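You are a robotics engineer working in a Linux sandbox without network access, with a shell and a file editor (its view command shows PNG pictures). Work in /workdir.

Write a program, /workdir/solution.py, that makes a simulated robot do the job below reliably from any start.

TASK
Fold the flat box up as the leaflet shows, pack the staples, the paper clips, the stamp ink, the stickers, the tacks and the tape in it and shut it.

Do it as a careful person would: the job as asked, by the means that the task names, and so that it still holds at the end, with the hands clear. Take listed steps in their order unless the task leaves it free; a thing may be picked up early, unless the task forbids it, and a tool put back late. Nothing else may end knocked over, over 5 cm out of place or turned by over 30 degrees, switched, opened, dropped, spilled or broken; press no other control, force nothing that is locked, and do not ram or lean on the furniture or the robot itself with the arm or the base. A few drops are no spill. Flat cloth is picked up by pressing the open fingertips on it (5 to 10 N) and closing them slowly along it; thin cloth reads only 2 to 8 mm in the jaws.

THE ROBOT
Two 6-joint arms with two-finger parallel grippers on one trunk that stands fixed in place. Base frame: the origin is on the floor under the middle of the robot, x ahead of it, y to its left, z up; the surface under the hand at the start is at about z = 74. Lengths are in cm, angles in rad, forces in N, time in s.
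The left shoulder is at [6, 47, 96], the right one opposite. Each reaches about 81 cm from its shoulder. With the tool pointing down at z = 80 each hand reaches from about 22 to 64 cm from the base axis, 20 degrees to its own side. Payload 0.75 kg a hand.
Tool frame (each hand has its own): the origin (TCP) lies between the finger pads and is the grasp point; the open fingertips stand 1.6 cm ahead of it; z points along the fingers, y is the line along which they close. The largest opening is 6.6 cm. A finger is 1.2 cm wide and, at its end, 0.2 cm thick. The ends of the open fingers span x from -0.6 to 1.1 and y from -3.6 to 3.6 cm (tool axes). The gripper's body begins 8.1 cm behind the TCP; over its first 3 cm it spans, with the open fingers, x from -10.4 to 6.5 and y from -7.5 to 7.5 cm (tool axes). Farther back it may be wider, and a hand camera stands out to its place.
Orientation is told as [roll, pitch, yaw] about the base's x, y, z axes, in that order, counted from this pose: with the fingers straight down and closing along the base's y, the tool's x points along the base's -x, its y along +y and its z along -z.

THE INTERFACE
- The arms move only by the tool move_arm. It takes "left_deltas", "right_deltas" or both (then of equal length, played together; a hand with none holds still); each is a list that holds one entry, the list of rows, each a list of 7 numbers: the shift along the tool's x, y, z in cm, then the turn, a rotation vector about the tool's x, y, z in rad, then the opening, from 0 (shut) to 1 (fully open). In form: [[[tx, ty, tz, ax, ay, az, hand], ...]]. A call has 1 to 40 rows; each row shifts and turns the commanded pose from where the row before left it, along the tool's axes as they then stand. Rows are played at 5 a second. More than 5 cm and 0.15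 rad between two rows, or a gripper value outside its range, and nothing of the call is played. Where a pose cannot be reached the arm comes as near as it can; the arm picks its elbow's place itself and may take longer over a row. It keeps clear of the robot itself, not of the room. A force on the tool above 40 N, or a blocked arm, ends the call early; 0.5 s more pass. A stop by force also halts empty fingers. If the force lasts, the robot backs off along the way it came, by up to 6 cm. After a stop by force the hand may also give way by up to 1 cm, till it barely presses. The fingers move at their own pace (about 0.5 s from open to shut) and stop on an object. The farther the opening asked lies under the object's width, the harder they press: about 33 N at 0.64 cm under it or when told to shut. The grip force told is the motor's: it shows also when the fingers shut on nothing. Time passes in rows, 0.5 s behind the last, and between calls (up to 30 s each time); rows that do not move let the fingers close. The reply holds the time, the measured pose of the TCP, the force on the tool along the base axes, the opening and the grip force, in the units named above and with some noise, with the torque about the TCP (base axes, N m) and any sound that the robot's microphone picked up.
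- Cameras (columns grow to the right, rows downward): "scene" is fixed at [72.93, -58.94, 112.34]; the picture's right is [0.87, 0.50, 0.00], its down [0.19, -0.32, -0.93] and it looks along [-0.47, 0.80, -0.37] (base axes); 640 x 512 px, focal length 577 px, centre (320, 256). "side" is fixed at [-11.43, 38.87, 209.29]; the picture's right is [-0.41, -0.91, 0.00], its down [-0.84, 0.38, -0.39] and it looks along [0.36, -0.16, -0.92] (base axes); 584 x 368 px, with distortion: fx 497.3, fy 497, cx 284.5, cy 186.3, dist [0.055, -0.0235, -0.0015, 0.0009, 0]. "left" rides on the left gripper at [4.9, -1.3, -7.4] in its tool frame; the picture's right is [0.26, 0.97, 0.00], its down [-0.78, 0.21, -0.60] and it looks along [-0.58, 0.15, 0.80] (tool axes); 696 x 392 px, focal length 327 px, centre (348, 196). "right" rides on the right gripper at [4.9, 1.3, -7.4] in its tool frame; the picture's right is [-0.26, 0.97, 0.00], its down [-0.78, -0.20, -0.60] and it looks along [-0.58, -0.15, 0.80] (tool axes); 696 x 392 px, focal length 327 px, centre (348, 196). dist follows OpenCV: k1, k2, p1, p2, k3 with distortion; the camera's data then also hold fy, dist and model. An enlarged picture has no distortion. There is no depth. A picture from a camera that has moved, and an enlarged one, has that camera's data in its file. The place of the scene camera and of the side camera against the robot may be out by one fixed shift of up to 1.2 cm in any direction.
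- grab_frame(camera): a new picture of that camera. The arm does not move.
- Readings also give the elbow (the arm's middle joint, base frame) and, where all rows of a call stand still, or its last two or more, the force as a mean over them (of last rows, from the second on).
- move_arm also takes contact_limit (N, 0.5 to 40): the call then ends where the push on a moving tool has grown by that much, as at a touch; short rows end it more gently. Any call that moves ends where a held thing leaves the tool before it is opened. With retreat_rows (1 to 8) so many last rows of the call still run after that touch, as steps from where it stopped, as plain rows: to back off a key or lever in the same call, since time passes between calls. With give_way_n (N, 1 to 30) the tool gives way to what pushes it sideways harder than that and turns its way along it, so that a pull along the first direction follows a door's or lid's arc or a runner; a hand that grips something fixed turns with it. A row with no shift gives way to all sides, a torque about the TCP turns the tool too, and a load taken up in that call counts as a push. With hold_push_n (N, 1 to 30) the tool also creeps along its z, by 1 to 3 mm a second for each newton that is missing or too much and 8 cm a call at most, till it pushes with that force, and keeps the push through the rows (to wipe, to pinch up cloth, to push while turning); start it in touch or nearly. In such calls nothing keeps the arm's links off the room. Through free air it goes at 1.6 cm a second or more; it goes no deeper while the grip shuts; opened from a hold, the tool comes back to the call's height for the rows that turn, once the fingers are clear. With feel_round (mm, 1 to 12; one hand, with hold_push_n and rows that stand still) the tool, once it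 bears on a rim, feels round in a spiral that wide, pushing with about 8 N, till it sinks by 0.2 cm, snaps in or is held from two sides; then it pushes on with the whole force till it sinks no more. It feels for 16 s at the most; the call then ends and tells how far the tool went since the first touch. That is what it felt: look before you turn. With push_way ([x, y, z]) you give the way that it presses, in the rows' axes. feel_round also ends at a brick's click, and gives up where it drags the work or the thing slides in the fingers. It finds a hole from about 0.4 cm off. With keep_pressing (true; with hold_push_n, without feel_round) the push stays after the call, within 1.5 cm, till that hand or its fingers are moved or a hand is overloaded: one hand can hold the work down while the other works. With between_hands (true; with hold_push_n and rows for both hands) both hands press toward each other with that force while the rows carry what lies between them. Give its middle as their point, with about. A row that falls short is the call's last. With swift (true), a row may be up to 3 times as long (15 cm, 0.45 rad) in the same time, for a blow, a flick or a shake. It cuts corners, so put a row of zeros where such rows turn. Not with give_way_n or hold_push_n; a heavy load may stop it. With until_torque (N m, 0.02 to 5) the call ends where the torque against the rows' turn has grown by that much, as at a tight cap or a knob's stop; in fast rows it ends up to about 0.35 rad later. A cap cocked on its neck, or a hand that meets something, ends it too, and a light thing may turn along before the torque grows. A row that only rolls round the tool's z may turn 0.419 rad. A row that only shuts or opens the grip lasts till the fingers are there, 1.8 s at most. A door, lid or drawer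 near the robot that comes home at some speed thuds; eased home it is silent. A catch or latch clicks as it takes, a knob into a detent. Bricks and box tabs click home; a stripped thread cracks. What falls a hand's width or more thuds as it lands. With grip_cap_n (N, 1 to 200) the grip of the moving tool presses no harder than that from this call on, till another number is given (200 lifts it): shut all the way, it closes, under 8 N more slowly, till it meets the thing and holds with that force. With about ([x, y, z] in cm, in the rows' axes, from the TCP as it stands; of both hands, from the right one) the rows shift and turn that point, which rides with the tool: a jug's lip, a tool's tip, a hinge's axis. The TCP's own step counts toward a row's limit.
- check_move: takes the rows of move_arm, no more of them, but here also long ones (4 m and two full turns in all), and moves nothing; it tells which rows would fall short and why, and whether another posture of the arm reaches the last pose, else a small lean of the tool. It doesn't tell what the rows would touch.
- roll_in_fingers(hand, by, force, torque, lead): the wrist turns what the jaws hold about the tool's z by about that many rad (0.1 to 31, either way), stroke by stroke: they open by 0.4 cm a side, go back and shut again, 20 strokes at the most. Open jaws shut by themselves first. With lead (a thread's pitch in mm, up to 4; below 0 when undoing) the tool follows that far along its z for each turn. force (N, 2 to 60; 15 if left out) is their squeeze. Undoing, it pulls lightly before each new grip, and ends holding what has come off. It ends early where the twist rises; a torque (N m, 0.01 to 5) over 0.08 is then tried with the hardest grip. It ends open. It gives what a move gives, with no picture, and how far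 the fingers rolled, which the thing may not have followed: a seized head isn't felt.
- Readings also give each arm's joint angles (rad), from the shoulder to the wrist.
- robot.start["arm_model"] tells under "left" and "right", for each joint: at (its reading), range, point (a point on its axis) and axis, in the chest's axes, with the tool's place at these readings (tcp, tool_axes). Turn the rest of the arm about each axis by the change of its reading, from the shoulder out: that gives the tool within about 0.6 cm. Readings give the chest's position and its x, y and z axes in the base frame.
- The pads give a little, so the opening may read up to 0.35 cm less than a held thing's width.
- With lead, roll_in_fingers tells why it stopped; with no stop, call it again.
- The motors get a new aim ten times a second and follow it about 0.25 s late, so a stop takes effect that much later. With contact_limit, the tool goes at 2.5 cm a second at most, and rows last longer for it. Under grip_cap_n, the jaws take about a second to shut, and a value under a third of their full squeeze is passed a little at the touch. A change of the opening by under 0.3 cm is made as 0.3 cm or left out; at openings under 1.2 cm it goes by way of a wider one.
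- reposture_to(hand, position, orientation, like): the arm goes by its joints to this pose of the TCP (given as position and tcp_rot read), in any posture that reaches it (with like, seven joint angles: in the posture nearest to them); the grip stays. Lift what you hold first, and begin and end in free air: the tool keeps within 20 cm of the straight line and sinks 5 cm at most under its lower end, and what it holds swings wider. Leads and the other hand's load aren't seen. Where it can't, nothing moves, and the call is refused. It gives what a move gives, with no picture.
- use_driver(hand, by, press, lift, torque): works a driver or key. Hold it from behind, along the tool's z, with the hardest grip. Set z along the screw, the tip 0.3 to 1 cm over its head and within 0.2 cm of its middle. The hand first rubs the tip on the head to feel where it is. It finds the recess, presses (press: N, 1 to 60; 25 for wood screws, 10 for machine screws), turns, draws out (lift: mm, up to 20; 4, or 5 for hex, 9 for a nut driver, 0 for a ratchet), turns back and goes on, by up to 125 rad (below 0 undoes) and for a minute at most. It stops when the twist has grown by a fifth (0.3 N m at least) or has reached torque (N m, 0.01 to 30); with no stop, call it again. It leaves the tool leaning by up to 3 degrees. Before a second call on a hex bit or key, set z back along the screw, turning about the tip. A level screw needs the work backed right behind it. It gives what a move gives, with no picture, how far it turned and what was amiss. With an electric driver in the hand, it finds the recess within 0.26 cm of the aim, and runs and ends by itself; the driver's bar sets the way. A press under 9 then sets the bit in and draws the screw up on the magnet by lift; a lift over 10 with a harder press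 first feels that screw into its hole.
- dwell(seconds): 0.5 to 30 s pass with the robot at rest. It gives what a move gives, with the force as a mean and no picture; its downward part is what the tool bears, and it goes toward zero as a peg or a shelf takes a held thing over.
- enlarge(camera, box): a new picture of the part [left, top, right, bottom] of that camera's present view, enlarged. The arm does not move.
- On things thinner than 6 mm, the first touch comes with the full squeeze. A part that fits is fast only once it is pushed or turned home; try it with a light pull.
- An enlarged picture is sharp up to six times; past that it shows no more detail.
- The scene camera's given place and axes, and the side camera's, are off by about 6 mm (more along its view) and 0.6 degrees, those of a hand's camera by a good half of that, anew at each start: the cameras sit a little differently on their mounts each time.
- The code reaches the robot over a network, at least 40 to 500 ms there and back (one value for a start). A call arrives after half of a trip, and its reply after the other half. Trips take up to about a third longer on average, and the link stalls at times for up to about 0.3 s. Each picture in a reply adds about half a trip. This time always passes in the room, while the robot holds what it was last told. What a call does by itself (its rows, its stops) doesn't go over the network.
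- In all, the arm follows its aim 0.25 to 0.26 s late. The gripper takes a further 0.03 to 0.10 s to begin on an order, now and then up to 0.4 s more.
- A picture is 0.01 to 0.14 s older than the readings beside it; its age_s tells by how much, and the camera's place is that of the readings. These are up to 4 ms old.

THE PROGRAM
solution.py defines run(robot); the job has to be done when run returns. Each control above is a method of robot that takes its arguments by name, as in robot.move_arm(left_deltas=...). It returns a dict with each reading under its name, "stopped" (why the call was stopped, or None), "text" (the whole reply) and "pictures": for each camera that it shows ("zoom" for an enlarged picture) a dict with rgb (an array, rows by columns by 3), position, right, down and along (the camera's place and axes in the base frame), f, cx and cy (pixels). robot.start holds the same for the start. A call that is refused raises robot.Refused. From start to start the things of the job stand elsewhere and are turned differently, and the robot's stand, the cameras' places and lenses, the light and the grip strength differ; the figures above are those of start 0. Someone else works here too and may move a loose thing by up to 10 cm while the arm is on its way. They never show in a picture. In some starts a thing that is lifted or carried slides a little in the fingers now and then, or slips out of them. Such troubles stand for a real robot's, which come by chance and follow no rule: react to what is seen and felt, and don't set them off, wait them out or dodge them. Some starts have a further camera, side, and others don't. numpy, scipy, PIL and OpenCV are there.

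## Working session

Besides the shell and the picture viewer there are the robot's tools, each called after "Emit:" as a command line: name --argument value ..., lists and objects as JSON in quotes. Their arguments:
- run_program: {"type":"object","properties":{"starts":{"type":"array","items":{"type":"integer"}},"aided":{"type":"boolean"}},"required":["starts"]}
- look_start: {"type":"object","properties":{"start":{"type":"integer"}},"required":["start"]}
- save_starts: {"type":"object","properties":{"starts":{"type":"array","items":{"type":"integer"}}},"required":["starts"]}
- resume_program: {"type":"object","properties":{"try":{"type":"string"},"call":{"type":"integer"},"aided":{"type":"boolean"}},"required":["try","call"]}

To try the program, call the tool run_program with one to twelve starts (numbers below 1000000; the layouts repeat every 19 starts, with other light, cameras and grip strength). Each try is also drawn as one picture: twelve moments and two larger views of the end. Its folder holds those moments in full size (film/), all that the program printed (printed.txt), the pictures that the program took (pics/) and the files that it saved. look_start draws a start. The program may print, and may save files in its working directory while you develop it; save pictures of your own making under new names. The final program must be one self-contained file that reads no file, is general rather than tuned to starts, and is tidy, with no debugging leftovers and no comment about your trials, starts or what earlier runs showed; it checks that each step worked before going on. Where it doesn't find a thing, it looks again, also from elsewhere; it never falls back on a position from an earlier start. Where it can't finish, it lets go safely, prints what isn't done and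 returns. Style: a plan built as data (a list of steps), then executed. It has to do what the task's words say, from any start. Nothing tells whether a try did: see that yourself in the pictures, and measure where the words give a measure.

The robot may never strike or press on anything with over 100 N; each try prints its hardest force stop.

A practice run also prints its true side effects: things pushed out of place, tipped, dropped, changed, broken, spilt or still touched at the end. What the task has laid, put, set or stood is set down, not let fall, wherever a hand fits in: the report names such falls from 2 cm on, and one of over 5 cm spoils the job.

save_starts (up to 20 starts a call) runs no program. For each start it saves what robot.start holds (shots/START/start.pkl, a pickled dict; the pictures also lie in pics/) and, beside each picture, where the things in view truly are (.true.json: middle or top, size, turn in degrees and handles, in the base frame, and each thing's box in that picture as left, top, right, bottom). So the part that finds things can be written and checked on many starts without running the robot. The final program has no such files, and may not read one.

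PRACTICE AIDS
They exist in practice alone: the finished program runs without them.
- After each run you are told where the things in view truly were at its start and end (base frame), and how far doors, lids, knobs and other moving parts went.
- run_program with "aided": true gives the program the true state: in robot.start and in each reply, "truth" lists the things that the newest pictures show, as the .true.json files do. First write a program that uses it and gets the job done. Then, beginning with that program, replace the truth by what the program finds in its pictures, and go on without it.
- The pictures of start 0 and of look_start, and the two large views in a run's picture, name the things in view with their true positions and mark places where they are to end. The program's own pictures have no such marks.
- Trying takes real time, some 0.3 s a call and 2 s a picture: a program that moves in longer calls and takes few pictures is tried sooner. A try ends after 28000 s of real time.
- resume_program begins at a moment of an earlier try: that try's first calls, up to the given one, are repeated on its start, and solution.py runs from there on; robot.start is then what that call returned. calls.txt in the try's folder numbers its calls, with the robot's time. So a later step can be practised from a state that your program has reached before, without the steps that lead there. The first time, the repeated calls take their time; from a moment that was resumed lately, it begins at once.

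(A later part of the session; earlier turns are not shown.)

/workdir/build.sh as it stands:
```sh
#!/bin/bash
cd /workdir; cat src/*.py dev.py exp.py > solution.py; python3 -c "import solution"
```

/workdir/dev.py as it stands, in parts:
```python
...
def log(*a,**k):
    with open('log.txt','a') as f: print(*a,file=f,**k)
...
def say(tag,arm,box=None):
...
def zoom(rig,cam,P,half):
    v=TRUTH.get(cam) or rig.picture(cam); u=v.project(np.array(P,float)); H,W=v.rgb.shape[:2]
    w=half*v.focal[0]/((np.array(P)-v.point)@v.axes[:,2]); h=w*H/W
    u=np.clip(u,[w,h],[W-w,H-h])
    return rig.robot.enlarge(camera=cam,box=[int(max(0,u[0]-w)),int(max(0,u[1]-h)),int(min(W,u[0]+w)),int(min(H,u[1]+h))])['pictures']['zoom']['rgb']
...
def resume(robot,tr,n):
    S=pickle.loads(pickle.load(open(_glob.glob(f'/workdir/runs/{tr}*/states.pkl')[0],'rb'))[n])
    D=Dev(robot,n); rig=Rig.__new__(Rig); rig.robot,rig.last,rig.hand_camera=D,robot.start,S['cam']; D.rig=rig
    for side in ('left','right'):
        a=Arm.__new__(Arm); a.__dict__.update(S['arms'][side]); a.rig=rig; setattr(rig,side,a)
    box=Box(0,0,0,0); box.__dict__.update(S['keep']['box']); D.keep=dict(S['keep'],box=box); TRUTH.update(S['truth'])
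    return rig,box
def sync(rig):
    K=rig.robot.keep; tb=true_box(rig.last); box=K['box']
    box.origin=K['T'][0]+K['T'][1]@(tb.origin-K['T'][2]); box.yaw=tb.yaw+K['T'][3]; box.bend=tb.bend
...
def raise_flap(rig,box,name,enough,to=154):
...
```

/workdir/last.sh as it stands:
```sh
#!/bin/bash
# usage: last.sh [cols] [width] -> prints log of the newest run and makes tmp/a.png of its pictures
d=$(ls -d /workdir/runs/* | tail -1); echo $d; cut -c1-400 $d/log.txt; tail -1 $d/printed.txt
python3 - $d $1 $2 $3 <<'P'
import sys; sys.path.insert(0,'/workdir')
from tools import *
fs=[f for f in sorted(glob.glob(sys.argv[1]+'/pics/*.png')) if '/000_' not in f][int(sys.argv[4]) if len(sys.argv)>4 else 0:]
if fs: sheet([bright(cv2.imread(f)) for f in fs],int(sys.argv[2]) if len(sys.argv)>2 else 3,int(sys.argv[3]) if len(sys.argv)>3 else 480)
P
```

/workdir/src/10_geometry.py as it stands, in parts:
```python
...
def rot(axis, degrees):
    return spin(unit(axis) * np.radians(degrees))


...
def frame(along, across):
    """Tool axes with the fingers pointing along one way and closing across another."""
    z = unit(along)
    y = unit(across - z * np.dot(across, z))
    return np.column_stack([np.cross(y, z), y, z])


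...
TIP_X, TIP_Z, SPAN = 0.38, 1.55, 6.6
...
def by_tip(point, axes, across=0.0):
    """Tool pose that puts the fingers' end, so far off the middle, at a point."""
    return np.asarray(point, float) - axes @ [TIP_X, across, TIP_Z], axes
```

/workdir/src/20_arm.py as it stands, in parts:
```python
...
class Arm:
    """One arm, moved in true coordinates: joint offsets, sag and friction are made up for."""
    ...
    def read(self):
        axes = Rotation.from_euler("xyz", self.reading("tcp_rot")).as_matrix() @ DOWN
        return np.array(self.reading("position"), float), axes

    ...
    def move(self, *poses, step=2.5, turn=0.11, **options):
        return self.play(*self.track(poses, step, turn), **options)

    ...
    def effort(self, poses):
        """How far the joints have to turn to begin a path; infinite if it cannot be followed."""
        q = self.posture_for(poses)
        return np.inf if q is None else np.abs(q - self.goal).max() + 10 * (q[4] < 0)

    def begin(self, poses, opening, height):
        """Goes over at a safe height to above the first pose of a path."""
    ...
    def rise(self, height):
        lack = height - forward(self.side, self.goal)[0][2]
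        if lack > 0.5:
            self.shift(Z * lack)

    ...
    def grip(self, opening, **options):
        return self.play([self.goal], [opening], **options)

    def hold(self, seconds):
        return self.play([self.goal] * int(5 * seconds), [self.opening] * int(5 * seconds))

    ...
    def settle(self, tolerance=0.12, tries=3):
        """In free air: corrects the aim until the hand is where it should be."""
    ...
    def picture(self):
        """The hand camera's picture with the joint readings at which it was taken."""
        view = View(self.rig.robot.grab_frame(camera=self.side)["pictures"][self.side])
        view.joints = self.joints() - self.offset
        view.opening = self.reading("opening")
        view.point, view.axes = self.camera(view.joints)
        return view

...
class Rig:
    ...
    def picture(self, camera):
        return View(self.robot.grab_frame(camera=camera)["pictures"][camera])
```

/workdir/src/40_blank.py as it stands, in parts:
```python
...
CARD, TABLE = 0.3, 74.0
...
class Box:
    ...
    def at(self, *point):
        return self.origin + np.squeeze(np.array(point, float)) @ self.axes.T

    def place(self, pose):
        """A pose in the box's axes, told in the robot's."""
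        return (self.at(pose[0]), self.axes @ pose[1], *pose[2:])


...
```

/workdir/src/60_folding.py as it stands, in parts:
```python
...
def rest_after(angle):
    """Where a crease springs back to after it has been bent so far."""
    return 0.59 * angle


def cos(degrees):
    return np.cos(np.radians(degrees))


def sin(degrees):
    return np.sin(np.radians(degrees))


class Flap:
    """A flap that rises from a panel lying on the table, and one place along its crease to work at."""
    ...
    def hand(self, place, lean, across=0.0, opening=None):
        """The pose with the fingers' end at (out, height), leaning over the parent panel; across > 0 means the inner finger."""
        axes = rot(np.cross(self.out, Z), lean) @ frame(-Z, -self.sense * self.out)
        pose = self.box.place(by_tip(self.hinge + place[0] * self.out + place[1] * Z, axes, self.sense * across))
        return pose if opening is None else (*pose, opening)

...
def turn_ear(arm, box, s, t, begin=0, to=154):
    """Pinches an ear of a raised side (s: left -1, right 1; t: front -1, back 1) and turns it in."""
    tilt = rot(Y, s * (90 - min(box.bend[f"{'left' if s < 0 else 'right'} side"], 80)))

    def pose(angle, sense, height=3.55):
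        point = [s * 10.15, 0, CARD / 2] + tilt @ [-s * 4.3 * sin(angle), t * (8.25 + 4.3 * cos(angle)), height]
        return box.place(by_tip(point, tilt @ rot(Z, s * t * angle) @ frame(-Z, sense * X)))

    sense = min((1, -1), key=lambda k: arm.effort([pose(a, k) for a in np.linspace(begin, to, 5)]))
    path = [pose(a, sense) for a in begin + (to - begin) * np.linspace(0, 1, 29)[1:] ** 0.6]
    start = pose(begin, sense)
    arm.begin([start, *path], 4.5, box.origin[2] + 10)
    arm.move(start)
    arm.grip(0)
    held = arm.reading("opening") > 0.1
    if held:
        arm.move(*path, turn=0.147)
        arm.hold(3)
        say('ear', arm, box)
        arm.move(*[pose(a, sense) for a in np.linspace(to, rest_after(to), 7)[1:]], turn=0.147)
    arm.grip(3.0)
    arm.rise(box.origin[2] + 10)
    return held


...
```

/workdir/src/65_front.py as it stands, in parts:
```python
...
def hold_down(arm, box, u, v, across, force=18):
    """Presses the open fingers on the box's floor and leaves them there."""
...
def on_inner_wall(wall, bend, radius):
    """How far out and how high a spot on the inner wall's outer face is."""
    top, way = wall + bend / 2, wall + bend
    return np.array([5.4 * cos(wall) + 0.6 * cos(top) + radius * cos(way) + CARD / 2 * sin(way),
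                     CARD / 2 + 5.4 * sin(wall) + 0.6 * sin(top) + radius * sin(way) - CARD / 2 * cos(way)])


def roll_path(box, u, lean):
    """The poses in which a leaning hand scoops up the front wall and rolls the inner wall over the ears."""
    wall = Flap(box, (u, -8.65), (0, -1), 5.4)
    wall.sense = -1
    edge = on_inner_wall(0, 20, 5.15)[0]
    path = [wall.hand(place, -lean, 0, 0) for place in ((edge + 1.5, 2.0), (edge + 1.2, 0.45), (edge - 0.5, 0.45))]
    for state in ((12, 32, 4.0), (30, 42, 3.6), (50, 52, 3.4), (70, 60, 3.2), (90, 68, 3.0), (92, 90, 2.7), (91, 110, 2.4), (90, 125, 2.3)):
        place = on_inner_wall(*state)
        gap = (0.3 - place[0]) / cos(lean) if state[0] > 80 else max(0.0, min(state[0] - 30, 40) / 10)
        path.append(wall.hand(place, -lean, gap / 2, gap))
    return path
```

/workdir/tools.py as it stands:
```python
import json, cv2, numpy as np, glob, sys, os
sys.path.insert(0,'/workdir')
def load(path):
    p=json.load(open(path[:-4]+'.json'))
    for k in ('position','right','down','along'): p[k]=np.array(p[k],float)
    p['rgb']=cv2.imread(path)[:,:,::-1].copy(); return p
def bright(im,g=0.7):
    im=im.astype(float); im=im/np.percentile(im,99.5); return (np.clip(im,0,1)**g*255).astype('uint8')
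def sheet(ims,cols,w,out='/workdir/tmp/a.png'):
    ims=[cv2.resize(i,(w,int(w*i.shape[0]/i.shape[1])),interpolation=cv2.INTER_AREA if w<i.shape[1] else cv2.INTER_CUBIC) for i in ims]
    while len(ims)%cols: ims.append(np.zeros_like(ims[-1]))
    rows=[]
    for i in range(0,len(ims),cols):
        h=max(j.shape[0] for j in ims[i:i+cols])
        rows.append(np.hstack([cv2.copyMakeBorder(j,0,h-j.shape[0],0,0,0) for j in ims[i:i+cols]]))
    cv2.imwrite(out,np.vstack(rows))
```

Emit:
resume_program --try "057_start11" --call 108 --aided true

```text
start 11: the program ran to its end; ended at 369 s after 58 calls; force stops 0; side effects: none; picture: runs/063_start11/film.png
truly, at the start (base frame, cm): flat box middle [42.7, 23.6, 74.1], turned -3.0 degrees; staples middle [33.3, -20.1, 75.3], turned -22.0 degrees; flat box inside top [42.7, 23.8, 74.3], turned -3.0 degrees; paper clips middle [41.3, -23.9, 75.4], turned -29.0 degrees; stamp ink middle [36.6, -13.1, 75.7], turned -23.0 degrees; stickers middle [44.6, -16.8, 75.3], turned -27.0 degrees; tacks middle [39.9, -6.0, 75.4], turned -20.0 degrees; tape middle [47.9, -9.7, 75.3], turned -28.0 degrees; grey goods tray middle [40.6, -14.9, 74.6], turned -25.0 degrees; flat box left front ear middle [29.3, 13.0, 74.1], turned to -0.0 degrees (shut 90.0, open 0.0); flat box inner wall middle [41.8, 6.4, 74.1], turned to -0.0 degrees (shut 90.0, open 0.0); flat box wall top middle [41.9, 9.3, 74.1], turned to -0.0 degrees (shut 90.0, open 0.0); flat box front wall middle [42.1, 12.3, 74.1], turned to -0.0 degrees (shut 90.0, open 0.0); flat box left side middle [29.9, 24.3, 74.1], turned to 0.0 degrees (shut 90.0, open 0.0); flat box right front ear middle [54.9, 11.7, 74.1], turned to -0.0 degrees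 (shut 90.0, open 0.0); flat box left back ear middle [30.5, 35.5, 74.1], turned to 0.0 degrees (shut 90.0, open 0.0)
truly, at the end (base frame, cm): flat box middle [37.5, 23.1, 74.2], turned -2.0 degrees; staples middle [33.3, -20.1, 75.3], turned -22.0 degrees; flat box inside top [37.5, 23.2, 74.3], turned -2.0 degrees; paper clips middle [41.3, -23.9, 75.4], turned -29.0 degrees; stamp ink middle [36.6, -13.1, 75.7], turned -23.0 degrees; stickers middle [44.6, -16.8, 75.3], turned -27.0 degrees; tacks middle [39.9, -6.0, 75.4], turned -20.0 degrees; tape middle [47.9, -9.7, 75.3], turned -28.0 degrees; flat box right front ear middle [44.9, 14.3, 77.3], turned to 87.4 degrees (shut 90.0, open 0.0); flat box right side middle [48.1, 22.7, 76.8], turned to 79.5 degrees (shut 90.0, open 0.0); flat box front wall middle [37.1, 11.7, 74.2], turned to 0.2 degrees (shut 90.0, open 0.0); flat box wall top middle [37.0, 8.8, 74.2], turned to -0.1 degrees (shut 90.0, open 0.0); flat box inner wall middle [36.9, 5.8, 74.2], turned to -0.1 degrees (shut 90.0, open 0.0); flat box left front ear middle [29.5, 14.9, 77.2], turned to 87.1 degrees (shut 90.0, open 0.0); flat box right back ear middle [45.6, 31.4, 77.3], turned to 84.8 degrees (shut 90.0, open 0.0); flat box left side middle [26.9, 23.5, 76.8], turned to 80.8 degrees (shut 90.0, open 0.0)
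truly, parts that move: flat box left front ear turns from 90 (shut) to 0 (open) degrees: -0 at the start, -30.8 to 151.7 on the way, 87.1 at the end; flat box inner wall turns from 90 (shut) to 0 (open) degrees: -0 at the start, -0.1 to -0 on the way, -0.1 at the end; flat box wall top turns from 90 (shut) to 0 (open) degrees: -0 at the start, -0.1 to -0 on the way, -0.1 at the end; flat box front wall turns from 90 (shut) to 0 (open) degrees: -0 at the start, -0 to 0.5 on the way, 0.2 at the end; flat box left side turns from 90 (shut) to 0 (open) degrees: 0 at the start, 0 to 147.7 on the way, 80.8 at the end; flat box right front ear turns from 90 (shut) to 0 (open) degrees: -0 at the start, -24.9 to 151.9 on the way, 87.4 at the end; flat box left back ear turns from 90 (shut) to 0 (open) degrees: 0 at the start, -30.7 to 149.5 on the way, 85.9 at the end; flat box right side turns from 90 (shut) to 0 (open) degrees: 76.7 at the start, 76.3 to 147 on the way, 79.5 at the end
```

```bash
cd /workdir && ./last.sh
```

```text
/workdir/runs/063_start11
| press in=-5.5,0.36 o=6.51 t=-2 F=24 g=0 a=77 h=0.1 | over 150 in=-5.0,0.68 o=2.96 t=36 F=19 g=8 a=143 h=0.2 | held in=-5.1,0.48 o=2.89 t=35 F=16 g=6 a=148 h=0.2 | back in=-5.4,0.36 o=6.07 t=0 F=4 g=0 a=87 h=-0.2
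#118 == left side t=244 l tip=[-12.86  -0.     7.06] miss=[-0.   0.   0.1] F=[ 2 -1 -1] o=6.59/0 box=39.4,24.0,0,0 LS=87 LFE=-11 LBE=-11
| press in=-5.9,0.43 o=6.51 t=-3 F=20 g=0 a=77 h=-0.1 | over 150 in=-5.6,0.81 o=3.07 t=34 F=17 g=7 a=143 h=-0.6 | held in=-5.8,0.59 o=3.00 t=34 F=15 g=4 a=147 h=-0.6 | back in=-6.0,0.45 o=6.07 t=-0 F=16 g=1 a=87 h=-0.7
#127 == right side t=269 l tip=[12.61  0.24  7.06] miss=[-0.2  0.2  0.1] F=[-3  1  1] o=6.59/0 box=38.3,24.2,0,0 RS=86 RFE=-10 RBE=-10
#134 == slid t=278 l tip=[10.2  -0.15  8.63] miss=[-0.  -0.1  0.2] F=[ 1  0 -2] o=3.00/0 box=37.4,23.8,-3,0 
#139 ear t=293 l tip=[8.79 4.3  4.03] miss=[-0.1 -0.1  0.1] F=[-1  1  0] o=0.18/33 box=38.2,22.9,3,0 RBE=148 RS=79
#142 == ear 1 1 t=299 l tip=[6.46 8.17 8.49] miss=[-0.1 -0.  -0.1] F=[-1  1 -1] o=3.00/0 box=38.3,22.8,3,0 RBE=85
#147 ear t=316 l tip=[-8.83  4.3   4.14] miss=[ 0.1 -0.1  0.2] F=[ 1 -1  9] o=0.18/33 box=37.5,21.9,-3,0 LBE=150 LS=80
#150 == ear -1 1 t=322 l tip=[-6.39  8.04  8.6 ] miss=[ 0.1 -0.1  0.2] F=[ 0  0 -1] o=3.00/0 box=37.3,21.9,-2,0 LBE=86
#155 ear t=340 l tip=[-8.86 -4.49  4.2 ] miss=[ 0.  -0.1  0.2] F=[ 2 -2  0] o=0.18/33 box=37.1,22.6,-1,1 LFE=152
#158 == ear -1 -1 t=346 l tip=[-6.56 -8.21  8.51] miss=[-0.  -0.   0.1] F=[-1 -1 -1] o=3.00/0 box=37.3,22.5,0,0 LFE=87
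#163 ear t=363 l tip=[ 9.07 -4.26  4.02] miss=[0.1 0.1 0. ] F=[-3  2  1] o=0.18/33 box=37.6,23.2,-2,0 RFE=152
#166 == ear 1 -1 t=369 l tip=[ 6.48 -8.31  8.75] miss=[-0.1 -0.1  0.2] F=[ 0  1 -2] o=3.00/0 box=37.5,23.1,-2,0 RFE=87
```

```bash
cd /workdir && cat > exp.py <<'P'
def run(robot):
    rig,box=resume(robot,'063',166); L,R=rig.left,rig.right; sync(rig)
    for s in (-1,1):
        def pose(a,sense=1):
            return box.place(by_tip((s*(10.15+3.6*cos(a)),0,0.15+3.6*sin(a)),rot(Y,s*(90-a))@frame(-Z,sense*X)))
        k=min((1,-1),key=lambda k:L.effort([pose(80,k),pose(100,k)]))
        L.begin([pose(80,k),pose(100,k)],4.5,box.origin[2]+10); L.move(pose(80,k)); L.grip(0)
        L.move(pose(96,k)); say('pushed',L,box); L.hold(3); say('held',L,box); L.move(pose(90,k)); L.grip(4); L.hold(1); say('released',L,box); L.rise(box.origin[2]+10); sync(rig)
        say('== up',L,box)
P
./build.sh
```

```text
(no output)
```

Emit:
resume_program --try "063_start11" --call 166 --aided true

```text
start 11: the program ran to its end; ended at 401 s after 18 calls; force stops 0; side effects: none; picture: runs/064_start11/film.png
truly, at the start (base frame, cm): flat box middle [42.7, 23.6, 74.1], turned -3.0 degrees; staples middle [33.3, -20.1, 75.3], turned -22.0 degrees; flat box inside top [42.7, 23.8, 74.3], turned -3.0 degrees; paper clips middle [41.3, -23.9, 75.4], turned -29.0 degrees; stamp ink middle [36.6, -13.1, 75.7], turned -23.0 degrees; stickers middle [44.6, -16.8, 75.3], turned -27.0 degrees; tacks middle [39.9, -6.0, 75.4], turned -20.0 degrees; tape middle [47.9, -9.7, 75.3], turned -28.0 degrees; grey goods tray middle [40.6, -14.9, 74.6], turned -25.0 degrees; flat box left front ear middle [29.3, 13.0, 74.1], turned to -0.0 degrees (shut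 90.0, open 0.0); flat box inner wall middle [41.8, 6.4, 74.1], turned to -0.0 degrees (shut 90.0, open 0.0); flat box wall top middle [41.9, 9.3, 74.1], turned to -0.0 degrees (shut 90.0, open 0.0); flat box front wall middle [42.1, 12.3, 74.1], turned to -0.0 degrees (shut 90.0, open 0.0); flat box left side middle [29.9, 24.3, 74.1], turned to 0.0 degrees (shut 90.0, open 0.0); flat box right front ear middle [54.9, 11.7, 74.1], turned to -0.0 degrees (shut 90.0, open 0.0); flat box left back ear middle [30.5, 35.5, 74.1], turned to 0.0 degrees (shut 90.0, open 0.0)
truly, at the end (base frame, cm): flat box middle [37.4, 23.1, 74.2], turned -2.0 degrees; staples middle [33.3, -20.1, 75.3], turned -22.0 degrees; flat box inside top [37.4, 23.3, 74.3], turned -2.0 degrees; paper clips middle [41.3, -23.9, 75.4], turned -29.0 degrees; stamp ink middle [36.6, -13.1, 75.7], turned -23.0 degrees; stickers middle [44.6, -16.8, 75.3], turned -27.0 degrees; tacks middle [39.9, -6.0, 75.4], turned -20.0 degrees; tape middle [47.9, -9.7, 75.3], turned -28.0 degrees; flat box right side middle [47.7, 22.8, 76.8], turned to 87.2 degrees (shut 90.0, open 0.0); flat box right front ear middle [44.4, 14.4, 76.9], turned to 87.2 degrees (shut 90.0, open 0.0); flat box right back ear middle [45.0, 31.4, 77.0], turned to 84.8 degrees (shut 90.0, open 0.0); flat box front wall middle [37.0, 11.8, 74.2], turned to 0.2 degrees (shut 90.0, open 0.0); flat box back wall middle [37.8, 34.5, 74.2], turned to -0.2 degrees (shut 90.0, open 0.0); flat box wall top middle [36.9, 8.8, 74.2], turned to -0.1 degrees (shut 90.0, open 0.0); flat box left front ear middle [29.8, 14.9, 76.9], turned to 87.1 degrees (shut 90.0, open 0.0); flat box left back ear middle [30.4, 31.9, 76.9], turned to 85.8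 degrees (shut 90.0, open 0.0)
truly, parts that move: flat box left front ear turns from 90 (shut) to 0 (open) degrees: -0 at the start, -30.8 to 151.7 on the way, 87.1 at the end; flat box inner wall turns from 90 (shut) to 0 (open) degrees: -0 at the start, -0.1 to -0 on the way, -0.1 at the end; flat box wall top turns from 90 (shut) to 0 (open) degrees: -0 at the start, -0.1 to -0 on the way, -0.1 at the end; flat box front wall turns from 90 (shut) to 0 (open) degrees: -0 at the start, -0 to 0.5 on the way, 0.2 at the end; flat box left side turns from 90 (shut) to 0 (open) degrees: 0 at the start, 0 to 147.7 on the way, 87.9 at the end; flat box right front ear turns from 90 (shut) to 0 (open) degrees: -0 at the start, -24.9 to 151.9 on the way, 87.2 at the end; flat box left back ear turns from 90 (shut) to 0 (open) degrees: 0 at the start, -30.7 to 149.5 on the way, 85.8 at the end; flat box right side turns from 90 (shut) to 0 (open) degrees: 76.7 at the start, 76.3 to 147 on the way, 87.2 at the end
```

```bash
cd /workdir && ./last.sh
```

```text
/workdir/runs/064_start11
#170 pushed t=377 l tip=[-9.52 -0.17  3.96] miss=[ 0.2 -0.2  0.2] F=[-1  1  2] o=0.22/33 box=37.9,22.9,-2,0 LS=92 LFE=87 LBE=86 RFE=87 RBE=85
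#171 held t=381 l tip=[-9.51 -0.18  3.93] miss=[ 0.2 -0.2  0.2] F=[-2  1  2] o=0.22/33 box=38.0,22.8,-2,0 
#174 released t=385 l tip=[-10.24  -0.02   3.96] miss=[-0.1 -0.   0.2] F=[ 1 -1 -2] o=4.00/0 box=37.4,23.1,-2,0 LS=88
#175 == up t=386 l tip=[-10.17   0.     8.56] miss=[-0.1 -0.   0.1] F=[ 0  1 -1] o=4.00/0 box=37.4,23.1,-2,0 
#179 pushed t=392 l tip=[9.91 0.06 3.82] miss=[0.1 0.1 0.1] F=[ 2 -2  0] o=0.18/34 box=37.3,23.0,-2,1 RS=92
#180 held t=396 l tip=[9.89 0.05 3.85] miss=[0.1 0.1 0.1] F=[ 3 -1  1] o=0.18/33 box=37.3,23.0,-2,1 
#183 released t=400 l tip=[10.27  0.08  3.73] miss=[ 0.1  0.1 -0. ] F=[0 1 1] o=4.00/0 box=37.4,23.1,-2,0 RS=87
#184 == up t=401 l tip=[10.39 -0.04  8.55] miss=[ 0.2 -0.   0.1] F=[ 0 -1 -2] o=4.00/0 box=37.4,23.1,-2,0 
```

```bash
cd /workdir && cat runs/059*/solution.py 2>/dev/null | tail -25; ls runs/059*; cat runs/059*/log.txt | cut -c1-220 | tail -24
```

```text
        if a>=enough: break
        if a<36: lever(L,f,a if a>12 else 0,0.4)
        else: fold(L,f,a,0.4,to)
        press=f.press; sync(rig)
    L.move(f.hand((f.width/2,7),0),turn=0.147); say('== '+name,L,box); sync(rig)
def handzoom(arm,P,half):
    rig=arm.rig
    if 'hv'+arm.side not in TRUTH: TRUTH['hv'+arm.side]=arm.picture()
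    p,R=arm.camera(arm.joints()-arm.offset); v=TRUTH['hv'+arm.side]
    u=v.project(np.array(P),(p,R)); H,W=v.rgb.shape[:2]; w=half*v.focal[0]/((P-p)@R[:,2]); h=w*H/W
    u=np.clip(u,[w,h],[W-w,H-h])
    rig.robot.enlarge(camera=arm.side,box=[int(max(0,u[0]-w)),int(max(0,u[1]-h)),int(min(W,u[0]+w)),int(min(H,u[1]+h))])
def run(robot):
    rig,box=resume(robot,'058',141); L,R=rig.left,rig.right; sync(rig)
    ok=turn_ear(L,box,-1,-1,-2,159); say(f'== ear {ok}',L,box); sync(rig)
    slide_box(L,box,38,23,0); say('== slid',L,box); sync(rig)
    raise_flap(rig,box,'inner wall',11)
    hold_down(L,box,0,3.5,-X); say('pin',L,box); sync(rig)
    path=roll_path(box,-8,40)
    R.begin(path,0,box.origin[2]+10); say('begin',R,box)
    for k,p in enumerate(path):
        R.move(p,step=1.5)
        if k==0: R.settle()
        say(f'p{k}',R,box)
        if k in (2,5,7,10): zoom(rig,'scene',box.at(0,-9,4),22)
calls.txt
film
film.png
log.txt
pics
printed.txt
solution.py
states.pkl
strain.txt
#145 ear t=310 l tip=[-9.16 -4.46  4.26] miss=[ 0.1 -0.2  0.4] F=[ 0 -2  6] o=0.33/33 box=33.6,26.5,11,0 LFE=141 LS=91 LBE=80 RFE=79 RS=75
#148 == ear True t=316 l tip=[-7.08 -8.76  8.33] miss=[-0.4 -0.2 -0.1] F=[ 1  0 -1] o=3.00/0 box=33.7,26.4,12,0 LFE=70 LS=79
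#155 == slid t=330 l tip=[10.08 -0.11  8.21] miss=[-0.1 -0.1 -0.2] F=[ 1  0 -2] o=3.00/0 box=38.0,23.0,0,0 RS=77 RBE=81
| press in=-0.9,0.36 o=6.44 t=-3 F=23 g=0 a=0 h=0.0 | shut in=-0.8,0.38 o=5.88 t=-3 F=20 g=9 a=0 h=-0.0 | tilt 56 in=-0.8,0.56 o=5.25 t=49 F=26 g=8 a=37 h=-0.5
#165 == inner wall t=354 l tip=[ -0.06 -17.28   7.01] miss=[-0.1 -0.   0. ] F=[-1  2  1] o=6.51/0 box=38.3,24.4,0,0 IW=15 WT=4 FW=-1
#169 pin t=361 l tip=[-0.22  3.94  0.4 ] miss=[-0.2  0.4  0.1] F=[-5  3 26] o=6.44/0 box=38.3,24.4,0,0 FW=1
#170 begin t=368 r tip=[ -8.04 -21.3    8.38] miss=[-0.  -0.3 -0.4] F=[-2 -2  0] o=0.00/26 box=38.4,24.4,0,0 
#174 p0 t=373 r tip=[ -7.93 -21.04   1.87] miss=[ 0.1 -0.  -0.1] F=[-1 -1  1] o=0.00/26 box=38.4,24.4,0,0 
#175 p1 t=374 r tip=[ -7.74 -20.77   0.44] miss=[ 0.2 -0.  -0. ] F=[-2 -2  2] o=0.00/26 box=38.4,24.4,0,0 
#176 p2 t=375 r tip=[ -7.57 -19.27   0.42] miss=[ 0.4 -0.2 -0. ] F=[-1 -2  2] o=0.00/26 box=38.4,24.4,0,0 
#179 p3 t=378 r tip=[ -7.6  -17.85   3.86] miss=[ 0.4 -0.4 -0.4] F=[ 0  0 -4] o=0.00/25 box=38.4,24.4,0,0 IW=24 WT=12
#180 p4 t=379 r tip=[ -7.4  -15.5    6.27] miss=[ 0.6 -0.5 -0.4] F=[-3 -6  1] o=0.00/26 box=38.4,24.4,0,0 IW=33 WT=18 FW=20
#181 p5 t=381 r tip=[ -7.37 -12.9    7.55] miss=[ 0.6 -0.4 -0. ] F=[-2 -6  2] o=2.00/0 box=38.4,24.4,0,0 LFE=73 IW=35 FW=47 LS=75
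#184 p6 t=383 r tip=[ -6.89 -10.48   7.23] miss=[ 1.1 -0.5  0.1] F=[ 0 -6  2] o=3.96/0 box=38.4,24.4,0,0 LFE=84 IW=29 WT=16 FW=75 LS=72
#185 p7 t=384 r tip=[-6.89 -7.54  6.35] miss=[ 1.1 -0.3  0.4] F=[-2 -6  4] o=4.25/0 box=38.4,24.4,0,0 LFE=107 WT=19 IW=33 FW=95
#188 p8 t=387 r tip=[-6.9  -6.92  5.64] miss=[1.1 0.2 1.1] F=[-3 -5  6] o=4.77/0 box=38.4,24.4,0,0 LFE=120 WT=26 IW=39 FW=98
#189 p9 t=388 r tip=[-6.85 -6.67  5.64] miss=[1.1 0.6 1.8] F=[ 2  3 12] o=4.29/3 box=38.4,24.4,0,0 IW=40
#190 p10 t=390 r tip=[-6.82 -6.66  5.75] miss=[1.1 0.8 2.2] F=[ 2  4 11] o=3.89/6 box=38.4,24.4,0,0 IW=41
```

```bash
cd /workdir && python3 - <<'P'
s=open('src/60_folding.py').read()
s=s.replace("""    tilt = rot(Y, s * (90 - min(box.bend[f"{'left' if s < 0 else 'right'} side"], 80)))

    def pose(angle, sense, height=3.55):
        point = [s * 10.15, 0, CARD / 2] + tilt @ [-s * 4.3 * sin(angle), t * (8.25 + 4.3 * cos(angle)), height]
""","""    def pose(angle, sense, side=80):
        tilt = rot(Y, s * (90 - side))
        point = [s * 10.15, 0, CARD / 2] + tilt @ [-s * 4.3 * sin(angle), t * (8.25 + 4.3 * cos(angle)), 3.55]
""")
s=s.replace("""    start = pose(begin, sense)
""","""    start = pose(begin, sense, min(box.bend[f"{'left' if s < 0 else 'right'} side"], 88))
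""")
s=s.replace("""np.linspace(to, rest_after(to), 7)[1:]], turn=0.147)""","""np.linspace(to, 90, 7)[1:]], pose(90, sense, 92), turn=0.147)""")
open('src/60_folding.py','w').write(s)
s=open('src/65_front.py').read()
s=s.replace("((12, 32, 4.0), (30, 42, 3.6), (50, 52, 3.4), (70, 60, 3.2), (90, 68, 3.0), (92, 90, 2.7), (91, 110, 2.4), (90, 125, 2.3))",
 "((12, 38, 4.0), (30, 48, 3.8), (50, 58, 3.6), (68, 68, 3.5), (80, 80, 3.4), (83, 100, 3.2), (84, 120, 3.0), (85, 135, 2.8))")
s=s.replace("gap = (0.3 - place[0]) / cos(lean) if state[0] > 80 else max(0.0, min(state[0] - 30, 40) / 10)","gap = (0.9 - place[0]) / cos(lean) if state[0] > 75 else max(0.0, min(state[0] - 30, 40) / 10)")
open('src/65_front.py','w').write(s)
P
cat > exp.py <<'P'
def run(robot):
    rig,box=resume(robot,'064',184); L,R=rig.left,rig.right; sync(rig)
    raise_flap(rig,box,'inner wall',11)
    hold_down(L,box,0,3.5,-X); say('pin',L,box); sync(rig)
    path=roll_path(box,-8,40)
    R.begin(path,0,box.origin[2]+10); say('begin',R,box)
    for k,p in enumerate(path):
        R.move(p,step=1.5)
        if k==0: R.settle()
        say(f'p{k}',R,box)
        if k in (7,10): zoom(rig,'scene',box.at(0,-9,4),16)
P
./build.sh
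```

```text
(no output)
```

Emit:
resume_program --try "064_start11" --call 184 --aided true

```text
start 11: the program ran to its end; ended at 462 s after 34 calls; force stops 0; side effects: flat box is still touched; picture: runs/065_start11/film.png
truly, at the start (base frame, cm): flat box middle [42.7, 23.6, 74.1], turned -3.0 degrees; staples middle [33.3, -20.1, 75.3], turned -22.0 degrees; flat box inside top [42.7, 23.8, 74.3], turned -3.0 degrees; paper clips middle [41.3, -23.9, 75.4], turned -29.0 degrees; stamp ink middle [36.6, -13.1, 75.7], turned -23.0 degrees; stickers middle [44.6, -16.8, 75.3], turned -27.0 degrees; tacks middle [39.9, -6.0, 75.4], turned -20.0 degrees; tape middle [47.9, -9.7, 75.3], turned -28.0 degrees; grey goods tray middle [40.6, -14.9, 74.6], turned -25.0 degrees; flat box left front ear middle [29.3, 13.0, 74.1], turned to -0.0 degrees (shut 90.0, open 0.0); flat box inner wall middle [41.8, 6.4, 74.1], turned to -0.0 degrees (shut 90.0, open 0.0); flat box wall top middle [41.9, 9.3, 74.1], turned to -0.0 degrees (shut 90.0, open 0.0); flat box front wall middle [42.1, 12.3, 74.1], turned to -0.0 degrees (shut 90.0, open 0.0); flat box left side middle [29.9, 24.3, 74.1], turned to 0.0 degrees (shut 90.0, open 0.0); flat box right front ear middle [54.9, 11.7, 74.1], turned to -0.0 degrees (shut 90.0, open 0.0); flat box left back ear middle [30.5, 35.5, 74.1], turned to 0.0 degrees (shut 90.0, open 0.0)
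truly, at the end (base frame, cm): flat box middle [37.7, 24.8, 74.1], turned -3.0 degrees; staples middle [33.3, -20.1, 75.3], turned -22.0 degrees; flat box inside top [37.7, 25.0, 74.3], turned -3.0 degrees; paper clips middle [41.3, -23.9, 75.4], turned -29.0 degrees; stamp ink middle [36.6, -13.1, 75.7], turned -23.0 degrees; stickers middle [44.6, -16.8, 75.3], turned -27.0 degrees; tacks middle [39.9, -6.0, 75.4], turned -20.0 degrees; tape middle [47.9, -9.7, 75.3], turned -28.0 degrees; flat box left front ear middle [30.0, 16.7, 76.9], turned to 87.0 degrees (shut 90.0, open 0.0); flat box back wall middle [38.2, 36.1, 74.1], turned to 0.1 degrees (shut 90.0, open 0.0); flat box left back ear middle [30.8, 33.7, 76.9], turned to 85.7 degrees (shut 90.0, open 0.0); flat box left side middle [27.5, 25.3, 76.8], turned to 87.7 degrees (shut 90.0, open 0.0); flat box right back ear middle [45.5, 33.1, 76.9], turned to 84.7 degrees (shut 90.0, open 0.0); flat box front wall middle [37.2, 13.5, 74.2], turned to 0.2 degrees (shut 90.0, open 0.0); flat box wall top middle [37.1, 10.5, 74.2], turned to 4.7 degrees (shut 90.0, open 0.0); flat box right side middle [48.0, 24.4, 76.8], turned to 87.0 degrees (shut 90.0, open 0.0)
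truly, parts that move: flat box left front ear turns from 90 (shut) to 0 (open) degrees: -0 at the start, -0 to 87.1 on the way, 87 at the end; flat box inner wall turns from 90 (shut) to 0 (open) degrees: -0 at the start, -0.1 to 42.4 on the way, 18.9 at the end; flat box wall top turns from 90 (shut) to 0 (open) degrees: -0 at the start, -0.1 to 14.3 on the way, 4.7 at the end; flat box front wall turns from 90 (shut) to 0 (open) degrees: -0 at the start, -0.2 to 0.3 on the way, 0.2 at the end; flat box left side turns from 90 (shut) to 0 (open) degrees: 0 at the start, 0 to 92 on the way, 87.7 at the end; flat box right front ear turns from 90 (shut) to 0 (open) degrees: -0 at the start, -0 to 87.4 on the way, 87.1 at the end; flat box left back ear turns from 90 (shut) to 0 (open) degrees: 0 at the start, 0 to 85.9 on the way, 85.7 at the end; flat box right side turns from 90 (shut) to 0 (open) degrees: 79.5 at the start, 79 to 92 on the way, 87 at the end
```

```bash
cd /workdir && ./last.sh 2 640
```

```text
/workdir/runs/065_start11
| press in=-0.9,0.34 o=6.59 t=-2 F=20 g=0 a=0 h=0.0 | shut in=-0.9,0.34 o=5.99 t=-3 F=22 g=9 a=0 h=-0.1 | tilt 57 in=-0.9,0.52 o=5.22 t=48 F=28 g=8 a=42 h=-0.6
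#196 == inner wall t=429 l tip=[  0.   -17.09   6.94] miss=[ 0.   0.2 -0.1] F=[-2  2  2] o=6.51/0 box=37.7,24.8,-3,0 IW=19 WT=5 RFE=87 LFE=87 RS=87 LS=88
#200 pin t=437 l tip=[-0.44  3.95  0.44] miss=[-0.4  0.5  0.1] F=[-5  2 24] o=6.44/0 box=37.7,24.8,-3,0 LBE=86 RBE=85
#201 begin t=443 r tip=[ -8.  -21.3   8.6] miss=[-0.  -0.3 -0.2] F=[-1 -2  1] o=0.00/26 box=37.7,24.8,-3,0 
#204 p0 t=448 r tip=[ -7.95 -20.96   1.98] miss=[ 0.1  0.1 -0. ] F=[ 0 -1  1] o=0.00/26 box=37.7,24.8,-3,0 
#205 p1 t=449 r tip=[ -7.97 -20.98   1.84] miss=[0. 0. 0.] F=[-2 -2  1] o=0.00/26 box=37.7,24.8,-3,0  >>right hand out of reach, approached as far as the arm can: row 1 (row 1: the arm would meet the robot's body; short by 0.6 cm and 0.0 rad)
#206 p2 t=450 r tip=[ -7.87 -20.81   1.92] miss=[0. 0. 0.] F=[-2 -2  2] o=0.00/26 box=37.7,24.8,-3,0  >>right hand out of reach, approached as far as the arm can: row 1 (row 1: the arm would meet the robot's body; short by 1.5 cm and 0.017 rad)
#207 p3 t=451 r tip=[ -7.52 -16.63   5.26] miss=[0.5 0.5 0.7] F=[-2 -3  0] o=0.00/26 box=37.7,24.8,-3,0 
#208 p4 t=453 r tip=[ -7.6  -14.24   7.63] miss=[0.4 0.3 0.6] F=[-1 -2  0] o=0.00/26 box=37.7,24.8,-3,0 
#209 p5 t=454 r tip=[ -7.6  -11.6    8.43] miss=[0.4 0.4 0.7] F=[-2 -4  0] o=2.04/0 box=37.7,24.8,-3,0 
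#210 p6 t=455 r tip=[-7.61 -9.19  7.8 ] miss=[0.4 0.4 0.7] F=[-2 -4  2] o=3.77/0 box=37.7,24.8,-3,0 
#211 p7 t=457 r tip=[-7.67 -7.41  6.45] miss=[0.4 0.4 0.6] F=[-2 -6  1] o=4.48/0 box=37.7,24.8,-3,0 
#214 p8 t=459 r tip=[-7.65 -6.95  5.17] miss=[0.4 0.6 0.8] F=[ 0 -3  1] o=5.07/0 box=37.7,24.8,-3,0 
#215 p9 t=460 r tip=[-7.71 -7.12  4.02] miss=[0.3 0.6 0.7] F=[0 0 1] o=4.77/0 box=37.7,24.8,-3,0 
#216 p10 t=461 r tip=[-7.74 -7.25  3.57] miss=[0.3 0.7 0.8] F=[1 1 0] o=4.18/0 box=37.7,24.8,-3,0 
```

```bash
cd /workdir && cat > exp.py <<'P'
def run(robot):
    rig,box=resume(robot,'065',200); L,R=rig.left,rig.right; sync(rig)
    path=roll_path(box,-6,40); log(path[0][1])
    R.begin(path,0,box.origin[2]+10); say('begin',R,box)
    for k,p in enumerate(path):
        R.move(p,step=1.5)
        if k==0: R.settle()
        say(f'p{k}',R,box)
        if k in (7,10): zoom(rig,'scene',box.at(0,-9,4),16)
P
./build.sh
```

```text
(no output)
```

Emit:
resume_program --try "065_start11" --call 200 --aided true

```text
start 11: the program ran to its end; ended at 463 s after 19 calls; force stops 0; side effects: flat box is still touched; flat box inner is still touched; picture: runs/066_start11/film.png
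truly, at the start (base frame, cm): flat box middle [42.7, 23.6, 74.1], turned -3.0 degrees; staples middle [33.3, -20.1, 75.3], turned -22.0 degrees; flat box inside top [42.7, 23.8, 74.3], turned -3.0 degrees; paper clips middle [41.3, -23.9, 75.4], turned -29.0 degrees; stamp ink middle [36.6, -13.1, 75.7], turned -23.0 degrees; stickers middle [44.6, -16.8, 75.3], turned -27.0 degrees; tacks middle [39.9, -6.0, 75.4], turned -20.0 degrees; tape middle [47.9, -9.7, 75.3], turned -28.0 degrees; grey goods tray middle [40.6, -14.9, 74.6], turned -25.0 degrees; flat box left front ear middle [29.3, 13.0, 74.1], turned to -0.0 degrees (shut 90.0, open 0.0); flat box inner wall middle [41.8, 6.4, 74.1], turned to -0.0 degrees (shut 90.0, open 0.0); flat box wall top middle [41.9, 9.3, 74.1], turned to -0.0 degrees (shut 90.0, open 0.0); flat box front wall middle [42.1, 12.3, 74.1], turned to -0.0 degrees (shut 90.0, open 0.0); flat box left side middle [29.9, 24.3, 74.1], turned to 0.0 degrees (shut 90.0, open 0.0); flat box right front ear middle [54.9, 11.7, 74.1], turned to -0.0 degrees (shut 90.0, open 0.0); flat box left back ear middle [30.5, 35.5, 74.1], turned to 0.0 degrees (shut 90.0, open 0.0)
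truly, at the end (base frame, cm): flat box middle [37.7, 24.8, 74.1], turned -3.0 degrees; staples middle [33.3, -20.1, 75.3], turned -22.0 degrees; paper clips middle [41.3, -23.9, 75.4], turned -29.0 degrees; stamp ink middle [36.6, -13.1, 75.7], turned -23.0 degrees; stickers middle [44.6, -16.8, 75.3], turned -27.0 degrees; tacks middle [39.9, -6.0, 75.4], turned -20.0 degrees; tape middle [47.9, -9.7, 75.3], turned -28.0 degrees; flat box left front ear middle [30.0, 16.8, 76.9], turned to 89.2 degrees (shut 90.0, open 0.0); flat box wall top middle [37.3, 16.2, 79.6], turned to 74.7 degrees (shut 90.0, open 0.0); flat box front wall middle [37.3, 16.0, 76.8], turned to 86.1 degrees (shut 90.0, open 0.0); flat box inner wall middle [37.4, 18.8, 78.6], turned to 43.0 degrees (shut 90.0, open 0.0); flat box back wall middle [38.2, 36.1, 74.1], turned to 0.1 degrees (shut 90.0, open 0.0); flat box left back ear middle [30.8, 33.7, 76.9], turned to 85.7 degrees (shut 90.0, open 0.0); flat box right back ear middle [45.5, 33.1, 76.9], turned to 84.7 degrees (shut 90.0, open 0.0); flat box left side middle [27.5, 25.3, 76.8], turned to 87.7 degrees (shut 90.0, open 0.0); flat box right side middle [48.0, 24.4, 76.8], turned to 87.2 degrees (shut 90.0, open 0.0)
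truly, parts that move: flat box left front ear turns from 90 (shut) to 0 (open) degrees: -0 at the start, -0 to 90.7 on the way, 89.2 at the end; flat box inner wall turns from 90 (shut) to 0 (open) degrees: -0 at the start, -0.1 to 43 on the way, 43 at the end; flat box wall top turns from 90 (shut) to 0 (open) degrees: -0 at the start, -0.1 to 74.7 on the way, 74.7 at the end; flat box front wall turns from 90 (shut) to 0 (open) degrees: -0 at the start, -0.2 to 90.5 on the way, 86.1 at the end; flat box left side turns from 90 (shut) to 0 (open) degrees: 0 at the start, 0 to 87.8 on the way, 87.7 at the end; flat box right front ear turns from 90 (shut) to 0 (open) degrees: -0 at the start, -0 to 87.2 on the way, 87.1 at the end; flat box left back ear turns from 90 (shut) to 0 (open) degrees: 0 at the start, 0 to 85.8 on the way, 85.7 at the end; flat box right side turns from 90 (shut) to 0 (open) degrees: 87.2 at the start, 86.9 to 87.2 on the way, 87.2 at the end
```

```bash
cd /workdir && ./last.sh 2 640
```

```text
/workdir/runs/066_start11
[[ 1.   -0.03  0.03]
 [-0.04 -0.77  0.64]
 [ 0.   -0.64 -0.77]]
#201 begin t=443 r tip=[ -6.06 -21.28   8.56] miss=[-0.1 -0.2 -0.2] F=[-2 -3  0] o=0.00/26 box=37.7,24.8,-3,0 LBE=86 RBE=85 LS=88 RS=87 IW=19 WT=5 LFE=87
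#205 p0 t=448 r tip=[ -6.19 -20.99   2.05] miss=[-0.2  0.   0. ] F=[ 1  2 -2] o=0.00/26 box=37.7,24.8,-3,0 
#206 p1 t=450 r tip=[ -6.16 -20.88   0.34] miss=[-0.2 -0.1 -0.1] F=[-1 -2  2] o=0.00/26 box=37.7,24.8,-3,0 
#207 p2 t=451 r tip=[ -5.71 -19.21   0.47] miss=[ 0.3 -0.2  0. ] F=[-2 -3  1] o=0.00/26 box=37.7,24.8,-3,0 
#208 p3 t=452 r tip=[ -5.99 -17.53   3.93] miss=[ 0.  -0.4 -0.6] F=[ 0 -1 -3] o=0.00/26 box=37.7,24.8,-3,0 IW=28 WT=10 FW=11
#209 p4 t=454 r tip=[ -6.05 -15.13   6.37] miss=[-0.1 -0.5 -0.6] F=[-3 -6  1] o=0.00/26 box=37.7,24.8,-3,0 IW=36 WT=15 FW=22
#210 p5 t=455 r tip=[ -5.63 -12.61   7.24] miss=[ 0.4 -0.6 -0.5] F=[-2 -6  1] o=1.96/0 box=37.7,24.8,-3,0 IW=33 WT=14 FW=52
#211 p6 t=456 r tip=[-5.52 -9.81  7.13] miss=[ 0.5 -0.2  0.1] F=[-2 -6  3] o=3.81/0 box=37.7,24.8,-3,0 LFE=88 IW=32 FW=79
#212 p7 t=457 r tip=[-5.52 -8.13  6.22] miss=[ 0.5 -0.3  0.4] F=[-2 -9  6] o=4.40/0 box=37.7,24.8,-3,0 LFE=90 WT=19 IW=40 FW=90
#215 p8 t=459 r tip=[-5.55 -7.56  5.04] miss=[0.4 0.  0.7] F=[-2 -7  7] o=5.00/1 box=37.7,24.8,-3,0 WT=43 IW=42
#216 p9 t=461 r tip=[-5.46 -7.37  4.4 ] miss=[0.5 0.3 1.1] F=[2 3 7] o=4.77/2 box=37.7,24.8,-3,0 WT=56
#217 p10 t=462 r tip=[-5.53 -7.58  3.91] miss=[0.5 0.3 1.1] F=[2 2 6] o=4.25/3 box=37.7,24.8,-3,0 LFE=89 WT=74 FW=86
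```

View /workdir/tmp/a.png

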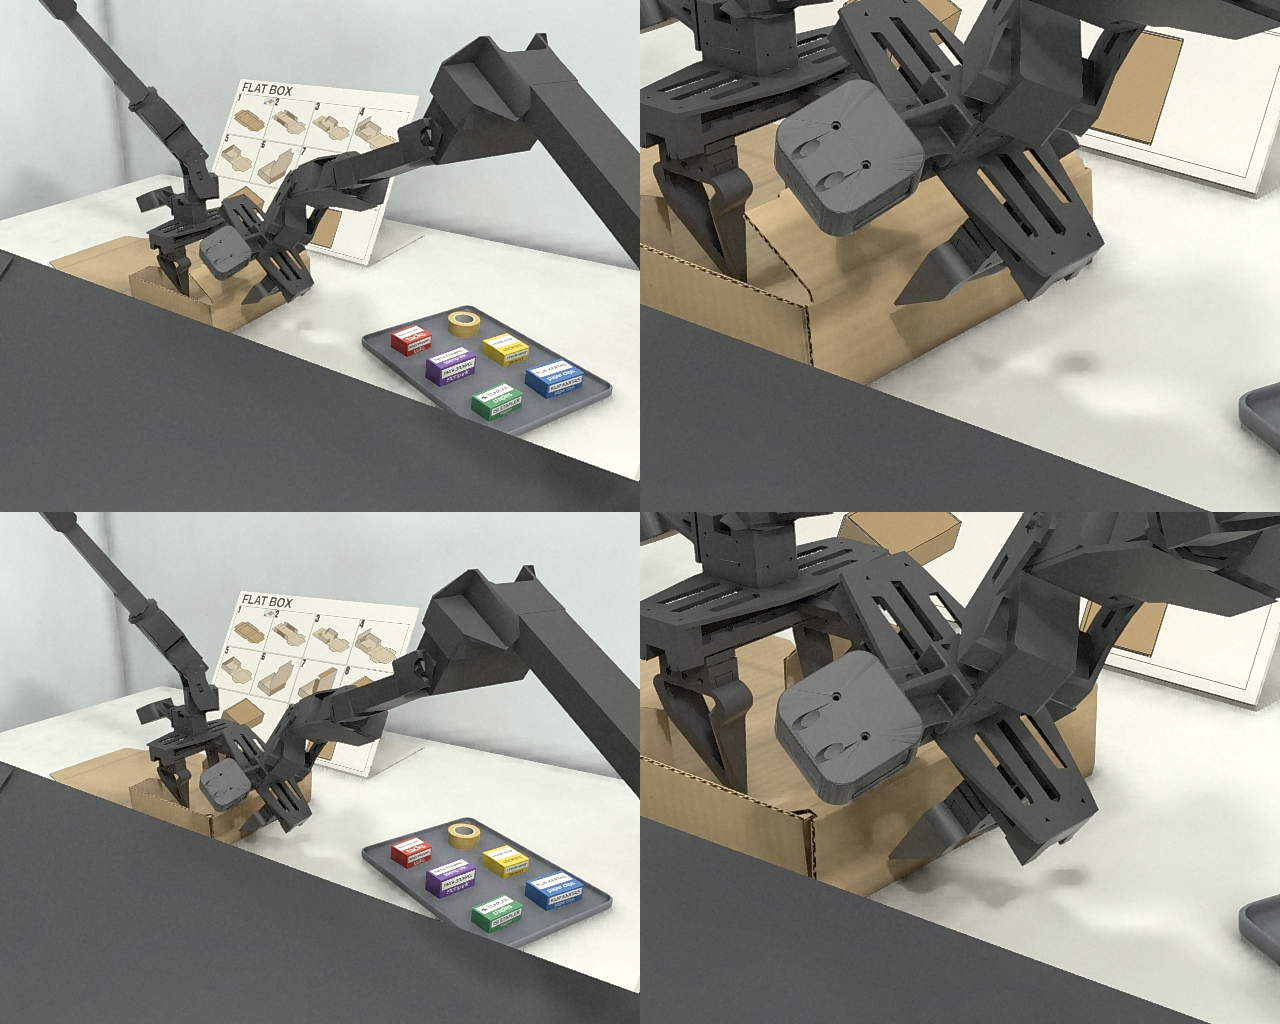

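```bash
cd /workdir && cat > exp.py <<'P'
def run(robot):
    rig,box=resume(robot,'066',217); L,R=rig.left,rig.right; sync(rig)
    wall = Flap(box, (-6, -8.65), (0, -1), 5.4); wall.sense=-1; lean=40
    R.push=(-Z*5,0.0)
    place=on_inner_wall(87,142,2.8); gap=(0.6-place[0])/cos(lean)
    R.move(wall.hand(place,-lean,gap/2,gap),step=1.0); say('more',R,box)
    def pose(v,z,gap): return (*box.place(by_tip((7.5,v,z),frame(-Z,k*Y))),gap)
    best=[]
    for k in (1,-1): best.append((L.effort([pose(-6.6,8,6.6),pose(-8.3,2,6.6)]),k)); log(k,best[-1],pose(0,0,0)[1][:,0])
    k=-1
    L.begin([pose(-6.6,8,6.6),pose(-8.3,2,6.6)],SPAN,box.origin[2]+9); say('above',L,box); zoom(rig,'scene',box.at(0,-9,4),16)
    L.move(pose(-6.4,6.5,6.6),pose(-6.4,2.2,6.6)); say('down',L,box)
    L.move(pose(-7.6,2.0,3.0),step=0.5); say('closing',L,box); L.picture()
    R.push=Arm.push
    R.move(wall.hand(place+[0.3,0.6],-lean,2.5,5.5),wall.hand(place+[4,6],-lean,2.5,5.5)); say('right off',R,box)
    L.move(pose(-8.35,2.0,1.4),step=0.4); say('closing',L,box)
    L.grip(0); say('== shut',L,box); L.picture()
P
./build.sh
```

```text
(no output)
```

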